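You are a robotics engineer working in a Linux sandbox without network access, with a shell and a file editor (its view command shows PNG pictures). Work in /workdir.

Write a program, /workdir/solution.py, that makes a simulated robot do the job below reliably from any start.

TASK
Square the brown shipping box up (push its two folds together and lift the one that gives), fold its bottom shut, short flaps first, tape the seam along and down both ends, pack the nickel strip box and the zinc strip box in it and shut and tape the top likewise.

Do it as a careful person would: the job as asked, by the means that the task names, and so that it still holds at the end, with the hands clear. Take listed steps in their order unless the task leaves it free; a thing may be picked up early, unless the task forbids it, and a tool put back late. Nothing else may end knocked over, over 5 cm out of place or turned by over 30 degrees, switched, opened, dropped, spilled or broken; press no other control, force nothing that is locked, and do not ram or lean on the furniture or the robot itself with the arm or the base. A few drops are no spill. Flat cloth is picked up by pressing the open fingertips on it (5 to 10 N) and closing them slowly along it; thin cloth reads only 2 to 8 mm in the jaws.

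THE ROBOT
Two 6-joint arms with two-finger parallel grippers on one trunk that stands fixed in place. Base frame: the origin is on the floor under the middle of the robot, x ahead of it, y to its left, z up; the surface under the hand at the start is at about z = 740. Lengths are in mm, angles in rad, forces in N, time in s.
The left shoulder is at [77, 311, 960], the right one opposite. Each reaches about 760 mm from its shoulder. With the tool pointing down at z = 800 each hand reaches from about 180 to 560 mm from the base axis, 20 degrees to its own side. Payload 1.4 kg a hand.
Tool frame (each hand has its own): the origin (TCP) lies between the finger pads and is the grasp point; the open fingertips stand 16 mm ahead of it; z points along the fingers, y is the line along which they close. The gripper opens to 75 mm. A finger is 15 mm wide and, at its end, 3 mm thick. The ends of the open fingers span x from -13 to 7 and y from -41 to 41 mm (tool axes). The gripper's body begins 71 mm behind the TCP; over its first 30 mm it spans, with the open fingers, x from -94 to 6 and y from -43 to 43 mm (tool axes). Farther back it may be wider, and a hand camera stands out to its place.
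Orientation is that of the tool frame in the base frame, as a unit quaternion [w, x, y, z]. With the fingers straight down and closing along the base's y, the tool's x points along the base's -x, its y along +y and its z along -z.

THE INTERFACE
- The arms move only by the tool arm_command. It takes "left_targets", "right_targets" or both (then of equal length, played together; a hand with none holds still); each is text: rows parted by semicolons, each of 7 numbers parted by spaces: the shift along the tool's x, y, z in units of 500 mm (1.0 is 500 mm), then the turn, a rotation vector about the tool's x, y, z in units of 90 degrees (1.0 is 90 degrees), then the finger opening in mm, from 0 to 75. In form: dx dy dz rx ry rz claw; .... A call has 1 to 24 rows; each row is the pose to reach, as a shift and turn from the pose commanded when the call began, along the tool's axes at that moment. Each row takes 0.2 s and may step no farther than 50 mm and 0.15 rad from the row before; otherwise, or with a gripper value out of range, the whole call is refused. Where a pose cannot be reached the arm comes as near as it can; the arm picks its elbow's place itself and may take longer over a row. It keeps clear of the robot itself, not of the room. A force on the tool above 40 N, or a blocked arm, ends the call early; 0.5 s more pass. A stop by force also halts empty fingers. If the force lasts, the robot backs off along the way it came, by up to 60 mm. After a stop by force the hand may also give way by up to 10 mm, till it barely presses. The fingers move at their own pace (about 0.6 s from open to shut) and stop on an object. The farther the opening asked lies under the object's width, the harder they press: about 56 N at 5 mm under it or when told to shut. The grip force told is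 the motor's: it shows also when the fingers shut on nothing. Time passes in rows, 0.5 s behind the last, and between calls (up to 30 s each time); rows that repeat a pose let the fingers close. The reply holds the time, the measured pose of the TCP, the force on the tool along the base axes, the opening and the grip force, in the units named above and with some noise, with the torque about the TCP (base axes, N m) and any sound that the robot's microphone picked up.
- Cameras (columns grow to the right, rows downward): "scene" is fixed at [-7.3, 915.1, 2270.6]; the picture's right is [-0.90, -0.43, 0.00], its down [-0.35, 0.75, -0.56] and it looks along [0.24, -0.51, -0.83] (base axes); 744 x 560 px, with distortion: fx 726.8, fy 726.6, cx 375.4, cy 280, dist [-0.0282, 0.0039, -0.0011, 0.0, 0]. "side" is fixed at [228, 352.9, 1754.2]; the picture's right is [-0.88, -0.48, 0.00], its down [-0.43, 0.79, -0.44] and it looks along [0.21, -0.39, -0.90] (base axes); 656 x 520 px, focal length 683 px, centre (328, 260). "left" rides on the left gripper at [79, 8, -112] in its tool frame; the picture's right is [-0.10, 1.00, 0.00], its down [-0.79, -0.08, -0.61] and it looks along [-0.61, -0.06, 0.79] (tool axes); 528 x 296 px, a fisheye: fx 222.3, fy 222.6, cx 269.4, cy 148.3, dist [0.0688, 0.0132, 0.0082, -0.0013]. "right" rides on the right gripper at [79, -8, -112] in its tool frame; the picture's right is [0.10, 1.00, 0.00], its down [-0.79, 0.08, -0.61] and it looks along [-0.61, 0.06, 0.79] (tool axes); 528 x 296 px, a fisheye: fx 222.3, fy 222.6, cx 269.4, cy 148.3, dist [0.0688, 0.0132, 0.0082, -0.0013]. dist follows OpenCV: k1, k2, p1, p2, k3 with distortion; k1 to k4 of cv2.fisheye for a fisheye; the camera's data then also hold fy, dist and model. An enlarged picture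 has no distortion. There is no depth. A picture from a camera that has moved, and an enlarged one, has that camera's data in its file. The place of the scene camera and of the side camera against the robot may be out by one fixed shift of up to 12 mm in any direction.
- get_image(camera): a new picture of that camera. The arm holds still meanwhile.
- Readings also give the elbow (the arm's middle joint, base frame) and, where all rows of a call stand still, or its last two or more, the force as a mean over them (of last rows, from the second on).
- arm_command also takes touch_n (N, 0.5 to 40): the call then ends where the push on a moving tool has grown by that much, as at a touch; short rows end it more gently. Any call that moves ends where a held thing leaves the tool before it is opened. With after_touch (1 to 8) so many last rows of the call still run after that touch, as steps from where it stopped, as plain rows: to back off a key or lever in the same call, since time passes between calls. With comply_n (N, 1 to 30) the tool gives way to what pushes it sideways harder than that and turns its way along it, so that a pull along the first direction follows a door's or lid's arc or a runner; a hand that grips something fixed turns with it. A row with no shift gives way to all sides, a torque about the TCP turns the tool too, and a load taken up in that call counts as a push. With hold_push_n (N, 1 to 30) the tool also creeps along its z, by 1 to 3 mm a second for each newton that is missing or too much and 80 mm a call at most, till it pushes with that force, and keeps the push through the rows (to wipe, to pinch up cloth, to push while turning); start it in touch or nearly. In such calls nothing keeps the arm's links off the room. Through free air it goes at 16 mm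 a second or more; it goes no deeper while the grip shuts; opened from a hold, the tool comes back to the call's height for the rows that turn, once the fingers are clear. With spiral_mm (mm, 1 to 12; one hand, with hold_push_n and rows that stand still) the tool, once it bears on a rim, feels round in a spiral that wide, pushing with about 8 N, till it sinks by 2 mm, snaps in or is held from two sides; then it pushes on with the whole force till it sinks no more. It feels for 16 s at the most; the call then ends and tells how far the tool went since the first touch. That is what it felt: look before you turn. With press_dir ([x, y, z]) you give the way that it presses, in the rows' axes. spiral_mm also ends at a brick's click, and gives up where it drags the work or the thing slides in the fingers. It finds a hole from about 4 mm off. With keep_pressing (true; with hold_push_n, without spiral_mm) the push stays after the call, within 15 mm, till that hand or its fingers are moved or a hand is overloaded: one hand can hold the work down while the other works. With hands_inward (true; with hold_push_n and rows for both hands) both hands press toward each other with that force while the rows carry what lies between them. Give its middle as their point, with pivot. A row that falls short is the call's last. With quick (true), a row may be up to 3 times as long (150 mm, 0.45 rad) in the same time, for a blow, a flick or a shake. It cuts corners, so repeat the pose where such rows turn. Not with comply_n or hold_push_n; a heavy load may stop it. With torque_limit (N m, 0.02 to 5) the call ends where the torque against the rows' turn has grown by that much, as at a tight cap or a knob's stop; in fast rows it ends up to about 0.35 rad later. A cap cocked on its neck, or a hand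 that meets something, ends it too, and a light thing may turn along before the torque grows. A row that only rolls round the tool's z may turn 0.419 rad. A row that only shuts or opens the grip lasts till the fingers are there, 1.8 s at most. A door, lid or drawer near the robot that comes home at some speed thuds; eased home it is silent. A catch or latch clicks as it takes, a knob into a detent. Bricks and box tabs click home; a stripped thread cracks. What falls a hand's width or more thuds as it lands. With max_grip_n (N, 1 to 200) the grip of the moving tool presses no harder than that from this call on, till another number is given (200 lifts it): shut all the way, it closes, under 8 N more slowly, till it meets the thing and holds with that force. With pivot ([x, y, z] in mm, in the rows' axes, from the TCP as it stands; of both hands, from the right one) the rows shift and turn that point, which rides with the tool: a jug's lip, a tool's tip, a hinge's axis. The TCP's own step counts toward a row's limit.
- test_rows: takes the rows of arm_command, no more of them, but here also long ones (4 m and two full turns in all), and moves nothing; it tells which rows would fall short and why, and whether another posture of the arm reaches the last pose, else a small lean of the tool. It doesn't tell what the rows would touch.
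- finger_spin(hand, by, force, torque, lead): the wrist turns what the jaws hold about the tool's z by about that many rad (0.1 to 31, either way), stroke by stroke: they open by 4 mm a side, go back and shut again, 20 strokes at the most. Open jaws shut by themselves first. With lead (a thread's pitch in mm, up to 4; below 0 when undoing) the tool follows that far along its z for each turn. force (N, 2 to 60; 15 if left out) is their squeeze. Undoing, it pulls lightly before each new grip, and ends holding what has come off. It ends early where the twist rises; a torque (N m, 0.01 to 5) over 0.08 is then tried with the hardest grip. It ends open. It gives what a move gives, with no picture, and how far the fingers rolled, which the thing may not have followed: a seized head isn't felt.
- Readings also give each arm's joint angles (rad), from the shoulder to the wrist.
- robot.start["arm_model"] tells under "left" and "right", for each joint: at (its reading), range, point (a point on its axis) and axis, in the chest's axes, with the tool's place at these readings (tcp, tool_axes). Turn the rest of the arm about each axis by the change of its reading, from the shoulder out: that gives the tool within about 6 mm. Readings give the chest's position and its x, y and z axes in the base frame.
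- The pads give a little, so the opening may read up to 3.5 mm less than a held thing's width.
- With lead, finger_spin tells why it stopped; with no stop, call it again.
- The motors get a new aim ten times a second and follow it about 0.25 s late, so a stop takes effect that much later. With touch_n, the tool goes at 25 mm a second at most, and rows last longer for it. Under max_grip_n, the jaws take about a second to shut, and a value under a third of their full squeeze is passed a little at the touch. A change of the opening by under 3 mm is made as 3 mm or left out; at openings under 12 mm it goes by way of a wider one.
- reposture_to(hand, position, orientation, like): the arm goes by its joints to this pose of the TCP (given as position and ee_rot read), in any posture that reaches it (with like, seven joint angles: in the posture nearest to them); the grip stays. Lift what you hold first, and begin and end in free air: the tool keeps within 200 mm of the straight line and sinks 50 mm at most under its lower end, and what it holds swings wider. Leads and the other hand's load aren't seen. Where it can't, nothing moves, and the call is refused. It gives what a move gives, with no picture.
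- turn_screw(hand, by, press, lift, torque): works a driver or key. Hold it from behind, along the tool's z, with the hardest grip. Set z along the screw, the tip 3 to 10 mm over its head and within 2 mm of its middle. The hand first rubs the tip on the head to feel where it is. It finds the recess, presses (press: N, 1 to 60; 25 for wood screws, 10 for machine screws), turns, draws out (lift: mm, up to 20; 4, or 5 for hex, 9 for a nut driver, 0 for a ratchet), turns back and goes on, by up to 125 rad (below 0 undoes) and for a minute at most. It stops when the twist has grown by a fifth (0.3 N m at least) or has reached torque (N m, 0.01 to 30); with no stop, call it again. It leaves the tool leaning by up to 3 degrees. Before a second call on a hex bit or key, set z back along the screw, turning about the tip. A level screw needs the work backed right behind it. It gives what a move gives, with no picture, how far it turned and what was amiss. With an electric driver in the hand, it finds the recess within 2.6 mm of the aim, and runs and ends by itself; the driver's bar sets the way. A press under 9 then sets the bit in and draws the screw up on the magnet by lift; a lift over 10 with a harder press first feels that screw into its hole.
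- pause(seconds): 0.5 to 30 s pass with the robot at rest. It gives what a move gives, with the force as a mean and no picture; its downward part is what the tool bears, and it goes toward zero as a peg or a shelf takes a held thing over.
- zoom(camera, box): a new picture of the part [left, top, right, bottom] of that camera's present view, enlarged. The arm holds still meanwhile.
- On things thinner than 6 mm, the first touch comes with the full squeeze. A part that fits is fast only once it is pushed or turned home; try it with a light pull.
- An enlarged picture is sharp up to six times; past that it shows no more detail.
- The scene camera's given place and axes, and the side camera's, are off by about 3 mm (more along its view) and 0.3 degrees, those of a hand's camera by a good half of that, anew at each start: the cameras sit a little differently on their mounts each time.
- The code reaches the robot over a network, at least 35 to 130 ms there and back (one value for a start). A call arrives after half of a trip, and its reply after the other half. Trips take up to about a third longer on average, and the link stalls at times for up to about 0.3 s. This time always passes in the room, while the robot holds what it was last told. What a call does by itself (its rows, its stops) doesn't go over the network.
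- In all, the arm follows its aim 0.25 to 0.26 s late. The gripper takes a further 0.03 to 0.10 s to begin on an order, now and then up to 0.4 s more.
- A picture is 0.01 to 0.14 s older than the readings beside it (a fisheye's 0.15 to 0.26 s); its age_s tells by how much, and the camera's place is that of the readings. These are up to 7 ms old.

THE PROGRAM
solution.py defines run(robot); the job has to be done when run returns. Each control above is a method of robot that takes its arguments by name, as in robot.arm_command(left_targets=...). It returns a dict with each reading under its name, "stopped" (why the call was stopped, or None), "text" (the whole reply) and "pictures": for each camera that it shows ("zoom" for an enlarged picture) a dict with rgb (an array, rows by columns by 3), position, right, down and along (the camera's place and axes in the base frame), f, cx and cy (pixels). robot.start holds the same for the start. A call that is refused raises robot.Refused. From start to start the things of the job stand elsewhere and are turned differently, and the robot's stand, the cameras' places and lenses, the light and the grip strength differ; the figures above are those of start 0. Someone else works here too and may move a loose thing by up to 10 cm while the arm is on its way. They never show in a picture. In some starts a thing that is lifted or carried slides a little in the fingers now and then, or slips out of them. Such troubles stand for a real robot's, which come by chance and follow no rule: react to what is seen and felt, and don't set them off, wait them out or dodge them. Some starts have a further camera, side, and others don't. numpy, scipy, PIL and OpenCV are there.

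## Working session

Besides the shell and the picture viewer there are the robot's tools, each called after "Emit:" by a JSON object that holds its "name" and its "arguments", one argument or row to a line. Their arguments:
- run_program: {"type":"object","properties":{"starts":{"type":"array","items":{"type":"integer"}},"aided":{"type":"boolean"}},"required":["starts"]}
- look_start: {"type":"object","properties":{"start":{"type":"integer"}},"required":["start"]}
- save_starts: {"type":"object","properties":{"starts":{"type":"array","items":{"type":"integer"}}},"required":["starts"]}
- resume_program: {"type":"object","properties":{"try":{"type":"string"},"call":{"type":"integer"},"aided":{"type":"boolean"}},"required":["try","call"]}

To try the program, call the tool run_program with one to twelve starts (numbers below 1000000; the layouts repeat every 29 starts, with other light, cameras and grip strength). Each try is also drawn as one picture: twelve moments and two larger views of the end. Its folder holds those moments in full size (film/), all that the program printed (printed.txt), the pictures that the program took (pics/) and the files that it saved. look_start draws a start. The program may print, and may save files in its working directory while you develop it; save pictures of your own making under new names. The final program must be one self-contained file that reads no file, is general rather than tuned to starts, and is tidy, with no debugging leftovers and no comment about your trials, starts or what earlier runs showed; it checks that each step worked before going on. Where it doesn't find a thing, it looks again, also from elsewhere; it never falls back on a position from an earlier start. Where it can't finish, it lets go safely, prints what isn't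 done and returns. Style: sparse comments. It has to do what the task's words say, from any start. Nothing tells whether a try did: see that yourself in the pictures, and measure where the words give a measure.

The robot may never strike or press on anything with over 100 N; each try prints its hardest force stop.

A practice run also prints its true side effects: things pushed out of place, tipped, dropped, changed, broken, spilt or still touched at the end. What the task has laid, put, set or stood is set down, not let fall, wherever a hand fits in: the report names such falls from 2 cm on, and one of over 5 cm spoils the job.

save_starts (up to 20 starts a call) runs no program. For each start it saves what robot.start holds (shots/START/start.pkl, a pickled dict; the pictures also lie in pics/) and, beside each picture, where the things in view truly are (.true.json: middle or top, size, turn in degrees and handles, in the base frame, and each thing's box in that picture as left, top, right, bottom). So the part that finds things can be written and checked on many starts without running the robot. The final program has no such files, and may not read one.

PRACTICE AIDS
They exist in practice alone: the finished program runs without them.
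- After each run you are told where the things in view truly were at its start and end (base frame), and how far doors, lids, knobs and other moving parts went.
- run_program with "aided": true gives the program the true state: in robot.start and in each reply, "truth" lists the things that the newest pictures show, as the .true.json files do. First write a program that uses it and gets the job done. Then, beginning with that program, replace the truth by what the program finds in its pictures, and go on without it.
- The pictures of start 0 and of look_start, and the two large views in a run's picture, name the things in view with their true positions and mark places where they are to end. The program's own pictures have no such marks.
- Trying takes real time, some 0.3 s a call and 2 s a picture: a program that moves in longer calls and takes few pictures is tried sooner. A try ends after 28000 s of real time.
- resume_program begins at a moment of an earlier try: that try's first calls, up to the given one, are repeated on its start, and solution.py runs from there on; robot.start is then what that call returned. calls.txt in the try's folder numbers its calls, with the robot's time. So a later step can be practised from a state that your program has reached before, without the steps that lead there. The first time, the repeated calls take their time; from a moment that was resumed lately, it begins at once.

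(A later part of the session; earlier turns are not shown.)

```bash
cd /workdir && cat src/f_moves.py src/g_plan.py src/h_job.py
```

```text
# ---------------------------------------------------------------- the hands' ways, each in the frame of its work

def framed(x, goals, height=TABLE):
    """Goals given about the place x = (x, y, turn), in the base frame."""
    if not isinstance(goals, Goal):
        return [framed(x, goal, height) for goal in goals]
    R = Rz(x[2])
    return goals.but(p=R @ goals.p + (x[0], x[1], height), R=R @ goals.R, force=R @ goals.force)


def backstop(y, z, force=(0, 0, 0)):
    return Goal((0, y, z), Rx(-35) @ DOWN, 0, force, (0, -2.5, 16))


def lifter(y, z, gap=7, force=(0, 0, 0)):
    return Goal((0, y, z), Rx(38) @ DOWN, gap, force, (0, gap / 2 + 2.5, 16))


def rising_wall(shear, push=0):
    """The lifting fingers on the wall that rises, a little under its fold."""
    under, slope = np.clip((shear - 20) * 0.4, 0, 18), max(shear, 69)
    p = 135 * vec(-cos(shear), sin(shear)) - under * vec(-cos(slope), sin(slope)) - min(3, under / 3) * vec(sin(shear), cos(shear))
    return lifter(p[0] - 100, p[1] + 2, force=push * Y)


def on_fold(shear, press=0, radius=135):
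    return lifter(-100 - radius * cos(shear), 2 + radius * sin(shear), force=-press * Z)


def flap_fingers(dip):
    return aim(vec(cos(dip), 0, -sin(dip)), -Y)


def hook(tilt, dip, depth, gap, shift=(0, 0, 0)):
    """The lower finger under the upper long flap of the lying box, as that tilts about its far end."""
    p = vec(115.5, -15, 0) + Ry(tilt) @ vec(-231, 0, 143) + shift
    return Goal(p, flap_fingers(dip), gap, at=(0, gap / 2, 16 - depth))


HOOKING = [hook(0, 60, 0, 75, (-20, 0, 70)), hook(0, 55, 15, 75, (-15, 0, 0)), hook(0, 40, 48, 75, (-4, 0, -3)),
           *(hook(tilt, 40 - tilt, 50, gap) for tilt, gap in ((5, 60), (10, 45), (15, 28), (20, 12)))]


def raising(start, end):
    """From the hooked box at `start` until it stands at `end`, whose x lies along the short walls."""
    first = vec(*(start[:2] + Rz(start[2])[:2, 0] * 31), start[2])
    goals = []
    for tilt, lift in [(20, 12), *((tilt, 15) for tilt in range(30, 91, 10)), (90, -1)]:
        p = Ry(tilt) @ vec(-115.5, -15, 71.5) + Z * (lift + 73 * cos(tilt) + 115.5 * sin(tilt))
        goals.append(framed(first + (end - first) * (tilt - 20) / 70, Goal(p, flap_fingers(tilt), 0, at=(0, 0, -34))))
    return goals + [goals[-1].but(65 * Z, gap=40, R=Rz(30) @ Ry(-14) @ Rz(-30) @ goals[-1].R)]


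def on_flap(side, half, radius, angle, lean, force=0, back=0, pitch=0):
    """A fingertip on the flap that is hinged `half` to that side, folded in by `angle`."""
    out = Y * side
    along, normal = Z * cos(angle) - out * sin(angle), out * cos(angle) + Z * sin(angle)
    R = Rx(-side * lean) @ Ry(-pitch) @ DOWN
    return Goal(out * half - X * back + along * radius + normal * 3, R, 0, -force * normal, (0, 0, 14))


def on_short(side, *pose):
    return on_flap(side, 102, *pose, back=35).but(-4 * Z)


def on_long(side, radius, angle, force=0):
    return on_flap(side, 72, radius, angle, 45, force, pitch=10)


def holding(x, y, z, press=0):
    """The left fingertip on the shut flaps, leaning far out of the gun's way."""
    return Goal((x, y, z + 2), Rx(-55) @ DOWN, 0, -press * Z, (0, -2.5, 15))


def pinching(side, x, z, half, squeeze=0):
    return Goal((x, side * half, z), Rx(-side * 45) @ Ry(-10) @ DOWN, 0, -side * squeeze * Y, (0, -side * 2.5, 15))


def on_strip(x, turn, pitch, along=0, height=TABLE):
    return framed((x[0], x[1], x[2] + turn), Goal((along, 0, 24), Ry(-pitch) @ DOWN, 75, at=(0, 0, 0)), height)


def on_handle(lean):
    return Goal(ROLLER + (-195, 33.5, -6), Ry(-lean) @ DOWN, 75, at=(0, 0, 0))


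HALF_RUN, BEND = 99.0, 17.0
CORNER = HALF_RUN + np.pi / 2 * BEND


def track(way):
    """The roller's middle, the normal into the box and the tangent, `way` from mid-seam towards -x."""
    turn = np.sign(way) * np.clip((abs(way) - HALF_RUN) / BEND, 0, np.pi / 2)
    normal, tangent = vec(np.sin(turn), 0, -np.cos(turn)), vec(-np.cos(turn), 0, -np.sin(turn))
    beyond = np.sign(way) * max(abs(way) - CORNER, 0)
    return vec(-np.clip(way, -HALF_RUN, HALF_RUN), 0, 2) - BEND * normal + beyond * tangent, normal, tangent


def way_of(p):
    along, up = abs(p[0]) - HALF_RUN, p[2] - 2
    if along <= 0 and up > -4:
        return -p[0]
    return -np.sign(p[0]) * (CORNER - up if up <= 0 else HALF_RUN + BEND * np.arctan2(along, up))


def gun_turn(slope):
    """The gun's axes with its handle raised by `slope` from the way it goes."""
    return np.c_[vec(cos(slope), 0, -sin(slope)), vec(sin(slope), 0, cos(slope)), -Y]


def taping(grip, way, out=0, slope=None):
    """The hand that holds the gun by `grip`, with the roller on its track or `out` from it."""
    p, normal, _ = track(way)
    slope = slope or np.interp(way, [-CORNER - 45, -CORNER, -90, 0, 95], [79, 73, 68, 54, 38])
    return Goal(p - out * normal, gun_turn(slope) @ grip.R, 0, at=grip.R.T @ (ROLLER - grip.p))


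def in_hand(blocks, grip):
    return (corners(blocks) - grip.tcp) @ grip.R


# ---------------------------------------------------------------- choosing where to work

STRIPS = ("nickel", "zinc")
MOVABLE = ("arm", "box", *STRIPS)


def crosswise(x):
    """The same place, with x along the short walls and away from the robot."""
    return vec(x[0], x[1], wrap(x[2] - 90, 180))


def sweep(start, end, pivot=(0, 0), count=6):
    """Places from one to another, turning about a pivot; the shift is done before the turn is."""
    a, b = (x[:2] + Rz(x[2])[:2, :2] @ pivot for x in (start, end))
    turns = np.linspace(start[2], end[2], count + 1)
    return [vec(*(a + (b - a) * min(1, 1.5 * i / count) - Rz(turn)[:2, :2] @ pivot), turn) for i, turn in enumerate(turns)]


class Planner(Watcher):
    def room(self, blocks, ignore=MOVABLE):
        others = [b for name, b in self.obstacles.items() if name not in ("table", *ignore)]
        return distance(corners(blocks), np.vstack(others)).min()

    def support(self, x, half):
        """How far a rectangle at this place keeps inside the table's edges."""
        points = corners(on_table([block((0, 0, 0), (*half, 0))], x))[:, :2]
        return np.r_[points.min(0) - self.bounds[0], self.bounds[1] - points.max(0)].min()

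    def short_flap_margins(self, x, end):
        frame, poses = crosswise(x), ((95, -35, 35), (60, 30, 35), (52, 130, 22))
        return [self.room(standing_box(x, end)) - 15, self.support(x, (102, 72)) + 5,
                *(self.margins(arm, framed(frame, [on_short(arm.side, *p) for p in poses], RIM[end]), MOVABLE) for arm in self.both)]

    def squaring_margins(self, x):
        flat, end = x[:3], vec(x[3], x[4], x[2])
        return [self.room(lying_box(flat)) - 10, self.support(flat, (70, 130)), 45 - abs(x[2]), 90 - norm(end - flat) / 2,
                self.support(flat + (0, 200, 0), (1, 1)) + 30,
                self.margins(self.left, framed(flat, [backstop(112, 3), backstop(112, 50)]), ("table", *MOVABLE)),
                self.margins(self.right, framed(flat, [lifter(-251, 3), on_fold(90), on_fold(138)]), ("table", *MOVABLE)),
                self.margins(self.right, framed(flat, HOOKING[:3]) + raising(flat, end)[::3], MOVABLE),
                *self.short_flap_margins(end + (0, 0, 90), "bottom")]

    def sealing_margins(self, x, end):
        """x: the box's place, the hand's lean on the gun, and how far the tape goes down the ends."""
        grip, last = on_handle(x[3]), CORNER + x[4]
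        rolling = [taping(grip, -last, 8), *(taping(grip, way) for way in (-CORNER, -90, 95, CORNER, last)), taping(grip, last, 5, 48)]
        margins = [self.support(x, (102, 72)) + (5 if end == "bottom" else 35), (x[4] - 36) * 3, 45 - abs(x[3] - 20),
                   self.margins(self.right, framed(x, rolling, RIM[end]), ("table", "gun", *MOVABLE), in_hand(GUN, grip)),
                   self.margins(self.left, framed(x, [holding(-70, -9, 50), holding(0, 56, 0)], RIM[end]), MOVABLE)]
        for arm in self.both:
            goals = [on_long(arm.side, 95, -35), on_long(arm.side, 50, 90)]
            goals += [pinching(arm.side, -8, z, 80) for z in (-82, 35)] if end == "bottom" else []
            margins.append(self.margins(arm, framed(x, goals, RIM[end]), MOVABLE))
        return margins

    def plan_sites(self):
        near = max(self.bounds[0, 0] + 95, 365)
        x = optimum([(near, y, 0, near - 15, y / 2 - 50) for y in range(-180, 121, 30)], (15, 20, 8, 15, 20), self.squaring_margins)
        self.sites = {"flat": x[:3], "bottom flaps": vec(x[3], x[4], x[2] + 90)}
        self.sites["top flaps"] = optimum([(near - 15, y, 90) for y in range(-120, 81, 40)], (15, 20, 8),
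                                          lambda x: self.short_flap_margins(x, "top") + [60 - abs(x[2] - 90) * 2])
        far = min(self.leaflet[0] - 160, 430)
        for end in RIM:
            options = [(far, y, turn, 20, 45) for y, turn in ((-180, 0), (-140, 0), (-120, 10), (-90, 15), (-60, 20), (0, 20))]
            self.sites[end] = optimum(options, (-15, 20, 6, 6, -3), lambda x: self.sealing_margins(x, end))
        self.sites["landing"] = vec(max(self.bounds[0, 0] + 125, 385), self.sites["bottom"][1] / 2, 0)

    def work_area(self):
        """Everything that the box and the hands near the table will pass over."""
        flat = self.sites["flat"]
        area = [on_table([block((0, -70, 0), (116, 172, 60))], x) for x in sweep(self.places["box"][:3], flat, (0, -70))]
        area.append(on_table([block((45, 150, 0), (60, 50, 60))], flat))
        return np.vstack(area + [on_table(disc((0, 0, 0), 130, 60), x) for name, x in self.sites.items() if name != "flat"])


# ---------------------------------------------------------------- the job

STRIP_MASS, GUN_MASS = 0.15, 0.45


def apart(a, b):
    return norm(a[:2] - b[:2]), abs(wrap(a[2] - b[2], 180))


class Job(Planner):
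    def find_lying(self, x, shear, doubt=0.3):
        return self.find_box(lying_box, np.r_[x[:3], shear], (15, 15, 6, doubt))

    def find_standing(self, x, end, short=0, long=0, arms=None):
        x = np.r_[x[:3], 90, long, short, long, short]
        return self.find_box(partial(standing_box, end=end), x, (15, 15, 6, 3, 8, 8, 8, 8), arms)

    def take_strip(self, name, margins):
        """Picks a strip box up with the grip that suits the way it is to go; returns that grip."""
        arm, x = self.left, self.find_loose(name)
        options = product((0, 180), (0, 10, -10, 20, -18, 30))
        choice = best_of(options, lambda o: [*self.strip_margins(name, x, *o), *margins(*o), 40 - abs(o[1]) / 2])
        self.travel(arm, on_strip(x, *choice).but(70 * Z), hold=2)
        fit = self.fit_loose(name, [self.look(arm)], x)
        if not fit.good or norm(fit.x[:2] - x[:2]) > 12:
            raise Trouble("the %s strip box has been moved" % name)
        goal = on_strip(fit.x, *choice)
        self.move({arm: [goal.but(35 * Z), goal]}, step=15)
        self.grip(arm, 0)
        self.check_grip(arm, 45, 57)
        arm.mass, arm.held = STRIP_MASS, in_hand(STRIP, on_strip((0, 0, 0), *choice, height=0))
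        del self.obstacles[name]
        self.move({arm: arm.goal.but(50 * Z)}, step=15)
        self.check_grip(arm, 45, 57)
        return choice

    def strip_margins(self, name, x, turn, pitch):
        goal = on_strip(x, turn, pitch)
        return [self.margins(self.left, [goal, goal.but(70 * Z)], ("arm", "table", "box", name)) + 15]

    def check_grip(self, arm, least, most):
        if not least < arm.gap < most:
            raise Trouble("the %s hand does not hold what it should" % arm.name)

    def set_down(self, arm, goal, least, most, gap=75):
        self.move({arm: [goal.but(20 * Z, gap=0), goal.but(-1.5 * Z, gap=0)]}, step=12, hold=2)
        self.check_grip(arm, least, most)
        arm.unload()
        self.move({arm: arm.goal.but()})
        self.grip(arm, gap)

    def stow(self, name, area):
        """Moves a strip box out of the work area."""
        def room(spot):
            blocks = on_table(STRIP, spot)
            return [distance(corners(blocks), area).min() + 15, self.room(blocks, ("arm", "box", "shelf", name)) - 15,
                    self.support(spot, (50, 26)) + 10]

        def margins(spot, pitch=0):
            return [*room(spot), max(self.strip_margins(name, spot, turn, pitch)[0].min() for turn in (0, 180))]

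        spots = [vec(*spot) for spot in product(range(210, 600, 25), np.arange(self.bounds[1, 1] - 40, -60, -25), (0, 90))]
        spots = sorted(spots, key=lambda spot: -worst(room(spot)))[:60]
        _, pitch = self.take_strip(name, lambda turn, pitch: [])
        spot = best_of(spots, lambda spot: margins(spot) + margins(spot, pitch))
        turn = best_of((0, 180), lambda turn: self.strip_margins(name, spot, turn, pitch))
        self.log("stow", name, spot, pitch, [np.min(m) for m in margins(spot)])
        goal = on_strip(spot, turn, pitch)
        self.travel(self.left, goal.but(55 * Z, gap=0))
        self.set_down(self.left, goal, 45, 57)
        self.note(name, spot)
        self.move({self.left: self.left.goal.but(70 * Z)})

    def clear_table(self):
        area = self.work_area()
        for name in sorted(STRIPS, key=lambda name: -self.places[name][1]):
            x = self.places[name]
            reach = max(self.strip_margins(name, x, turn, 0)[0].min() for turn in (0, 180))
            if distance(corners(self.obstacles[name]), area).min() < 8 or reach < 25:
                self.stow(name, area)

    def drag(self, x):
        """Slides the flat box to its site under the open fingertips."""
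        arm, places = self.right, sweep(x[:3], self.sites["flat"], (0, -70))

        def way(option):
            spot, turn, pitch = option
            R = Rz(turn - (places[0][2] + places[-1][2]) / 2) @ Ry(-pitch) @ DOWN
            return [framed(place, Goal((*spot, 9), R, 75, -7 * Z, (0, 0, 16))) for place in places]

        options = product(((0, -70), (-30, -110)), (0, 30, -30), (0, 15, 30))
        goals = way(best_of(options, lambda o: np.minimum(self.margins(arm, way(o)[::3], ("arm", "table", "box")), 30)))
        self.travel(arm, goals[0].but(60 * Z, force=0 * Z), hold=2)
        self.confirm_box(self.left)
        self.move({arm: [goals[0].but(force=0 * Z), goals[0]]}, step=15, hold=2)
        self.move({arm: goals}, step=12, turn=0.07, hold=3)
        self.move({arm: [arm.goal.but(force=0 * Z), arm.goal.but(60 * Z, force=0 * Z)]})

    def place_flat(self):
        x = self.places["box"]
        for _ in range(5):
            x = self.find_lying(x, 2.3)
            shift, turn = apart(x, self.sites["flat"])
            if shift < 10 and turn < 4:
                return x
            self.clear_table()
            self.drag(x)
            x = self.sites["flat"]
        raise Trouble("the flat box does not follow the fingers")

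    def pop(self, x):
        """Pushes the two folds together and lifts the one that gives; returns where the box is then."""
        left, right = self.both
        for arm, goal in ((left, backstop(111, 50)), (right, lifter(-251, 50, 0))):
            self.travel(arm, framed(x, goal), hold=2)
        self.confirm_box(left, right)

        def go(a=None, b=None, **options):
            self.move({arm: framed(x, goals) for arm, goals in ((left, a), (right, b)) if goals}, **options)

        def local(arm):
            return Rz(-x[2]) @ (arm.point(arm.goal.at) - (x[0], x[1], TABLE))

        go(backstop(111, 3, (0, 0, -2)), lifter(-251, 3, 0, (0, 0, -2)), step=15, hold=2)
        floor, stop = local(right)[2], local(left)[1]
        go(b=[lifter(-249, floor + 5, 0), lifter(-216, floor + 4, 0)], step=5)
        fold = local(right)[1]
        go(b=lifter(fold - 6, 16, 0))
        self.grip(right, 7)
        go(b=lifter(fold - 2, 5, force=(0, 0, -2)), step=5, hold=2)
        go(backstop(111, 3, (0, -6, -2)), lifter(fold, 5, force=(0, 8, 0)))
        go(b=lifter(fold, 33, force=(0, 8, 0)), step=5)
        go(backstop(111, 3, (0, -18, -2)), lifter(fold, 33, force=(0, 18, -1.8)), hold=2)
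        self.log("pop", floor, stop, fold, local(left), local(right))
        if local(right)[1] > fold + 20 or local(right)[2] < 20:
            raise Trouble("the fold did not rise")
        x = np.r_[x[:2] + Rz(x[2])[:2, 1] * (fold + 235), x[2]]
        go(framed((0, -fold - 235, 0), backstop(111, 3, (0, -4, -2)), 0), rising_wall(20, 4), step=8)
        return x

    def raise_wall(self, x, shear):
        """With the left fingertip behind the box, takes the wall past upright so that it springs back square."""
        left, right = self.both
        self.move({right: framed(x, [rising_wall(angle) for angle in range(int(shear) + 5, 91, 5)])})
        self.move({left: [left.goal.but(Rz(x[2]) @ shift, force=0 * Z) for shift in (vec(0, 25, 35), vec(0, 130, 130))]})
        self.move({right: framed(x, on_fold(90, 4))}, hold=2)
        self.move({right: framed(x, [on_fold(a, 4) if a < 112 else on_fold(a, 0, 132) for a in range(95, 141, 5)])}, hold=3)
        self.wait(5)
        self.move({right: framed(x, [*(on_fold(a) for a in range(135, 109, -5)), on_fold(100, 0, 160), on_fold(90, 0, 190)])})

    def trim_square(self, x):
        """Rocks the box by its upper fold until it stands square."""
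        goal = 90 + np.clip((90 - x[3]) * 1.2, -25, 25)
        self.travel(self.right, framed(x, on_fold(x[3], 0, 175)), hold=2)
        self.confirm_box(self.left)
        self.move({self.right: framed(x, [on_fold(x[3], 0, 150), on_fold(x[3], 4)])}, step=8, hold=2)
        self.move({self.right: framed(x, [on_fold(a, 4) for a in np.linspace(x[3], goal, 6)])}, step=8, hold=4)
        self.move({self.right: framed(x, [on_fold((goal + 90) / 2, 0, 150), on_fold(90, 0, 190)])}, step=8)

    def square_up(self):
        x = self.pop(self.place_flat())
        self.raise_wall(x, 20)
        for _ in range(5):
            x = self.find_lying(x, 90, 12)
            if abs(x[3] - 90) < 2.5:
                return
            self.trim_square(x)
        raise Trouble("the box does not stay square")

    def stand_up(self):
        arm, x, site = self.right, self.places["box"], self.sites["bottom flaps"]
        self.travel(arm, framed(x, HOOKING[0]), hold=2)
        self.confirm_box(self.left, arm)
        self.move({arm: framed(x, HOOKING[1:3])}, step=15)
        self.move({arm: framed(x, HOOKING[3:])}, step=10)
        self.grip(arm, 0)
        self.check_grip(arm, 0.5, 8)
        *carry, down, away = raising(x[:3], crosswise(site))
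        self.move({arm: carry}, step=20)
        self.move({arm: down}, step=5, hold=2)
        self.grip(arm, 40)
        self.move({arm: away})
        self.find_standing(site, "bottom")

    def shift_box(self, x, site, end):
        """Takes the standing box by a long flap and turns it to a site."""
        def way(option):
            arm, side, facing_, turn, pitch = option
            grip = Goal((0, 72 * side, 25), Rz(facing_) @ Ry(-pitch) @ DOWN, 50, at=(0, 0, 0))
            return [framed(place, grip, RIM[end]) for place in sweep(x[:3], vec(site[0], site[1], turn))]

        def margins(option):
            goals = way(option)
            return [self.margins(option[0], goals[::2] + [goals[0].but(70 * Z), goals[-1].but(70 * Z)], MOVABLE),
                    60 - abs(option[3] - x[2]) / 4 - abs(option[4]) / 2]

        nearest = x[2] + wrap(site[2] - x[2], 180)
        turns = {nearest, nearest - 180 * np.sign(nearest - x[2])} if abs(nearest - x[2]) > 60 else {nearest}
        option = best_of(product(self.both, (-1, 1), (0, 180), turns, (0, 15, 30, -12)), margins)
        self.log("shift", option[0].name, option[1:], np.min(margins(option)[0]))
        arm, goals = option[0], way(option)
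        self.travel(arm, goals[0].but(70 * Z), hold=2)
        self.confirm_box(*self.both)
        self.move({arm: goals[0]}, step=20, hold=2)
        self.grip(arm, 0)
        self.check_grip(arm, 0.5, 8)
        self.move({arm: [goal.but(10 * Z, gap=0) for goal in goals] + [goals[-1].but(-Z, gap=0)]}, step=15, hold=2)
        self.grip(arm, 40)
        self.move({arm: arm.goal.but(70 * Z)})

    def place_standing(self, site, end, short):
        x = self.places["box"]
        for _ in range(4):
            x = self.find_standing(x, end, short)
            shift, turn = apart(x, site)
            if shift < 8 and turn < 4:
                return x
            self.shift_box(x, site, end)
            x = site
        raise Trouble("the box does not follow the hand")

    def fold_short(self, end):
        """Bends both short flaps far in, so that they spring back no farther than to nearly shut."""
        frame = crosswise(self.places["box"])

        def go(poses, **options):
            self.move({arm: framed(frame, [on_short(arm.side, *p) for p in poses], RIM[end]) for arm in self.both}, **options)

        for arm in self.both:
            self.travel(arm, framed(frame, on_short(arm.side, 95, -35, 35), RIM[end]), hold=2)
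        self.confirm_box(*self.both)
        go([(66, -25, 35), (62, -10, 35)], step=15)
        go([(60, 0, 35), (60, 15, 35, 2), (60, 30, 35, 3), (60, 45, 35, 3.5), (60, 60, 35, 4)], step=8)
        go([(56, 75, 30, 4), (56, 90, 30, 4), (52, 105, 22, 5), (52, 123, 22, 5), (52, 140, 22, 5)], step=8)
        self.log("short", *[Rz(-frame[2]) @ (arm.point() - (*frame[:2], RIM[end])) for arm in self.both])
        self.wait(60)
        go([(52, angle, 25) for angle in (120, 100, 80, 60, 30)] + [(100, 0, 25)], step=15)
```

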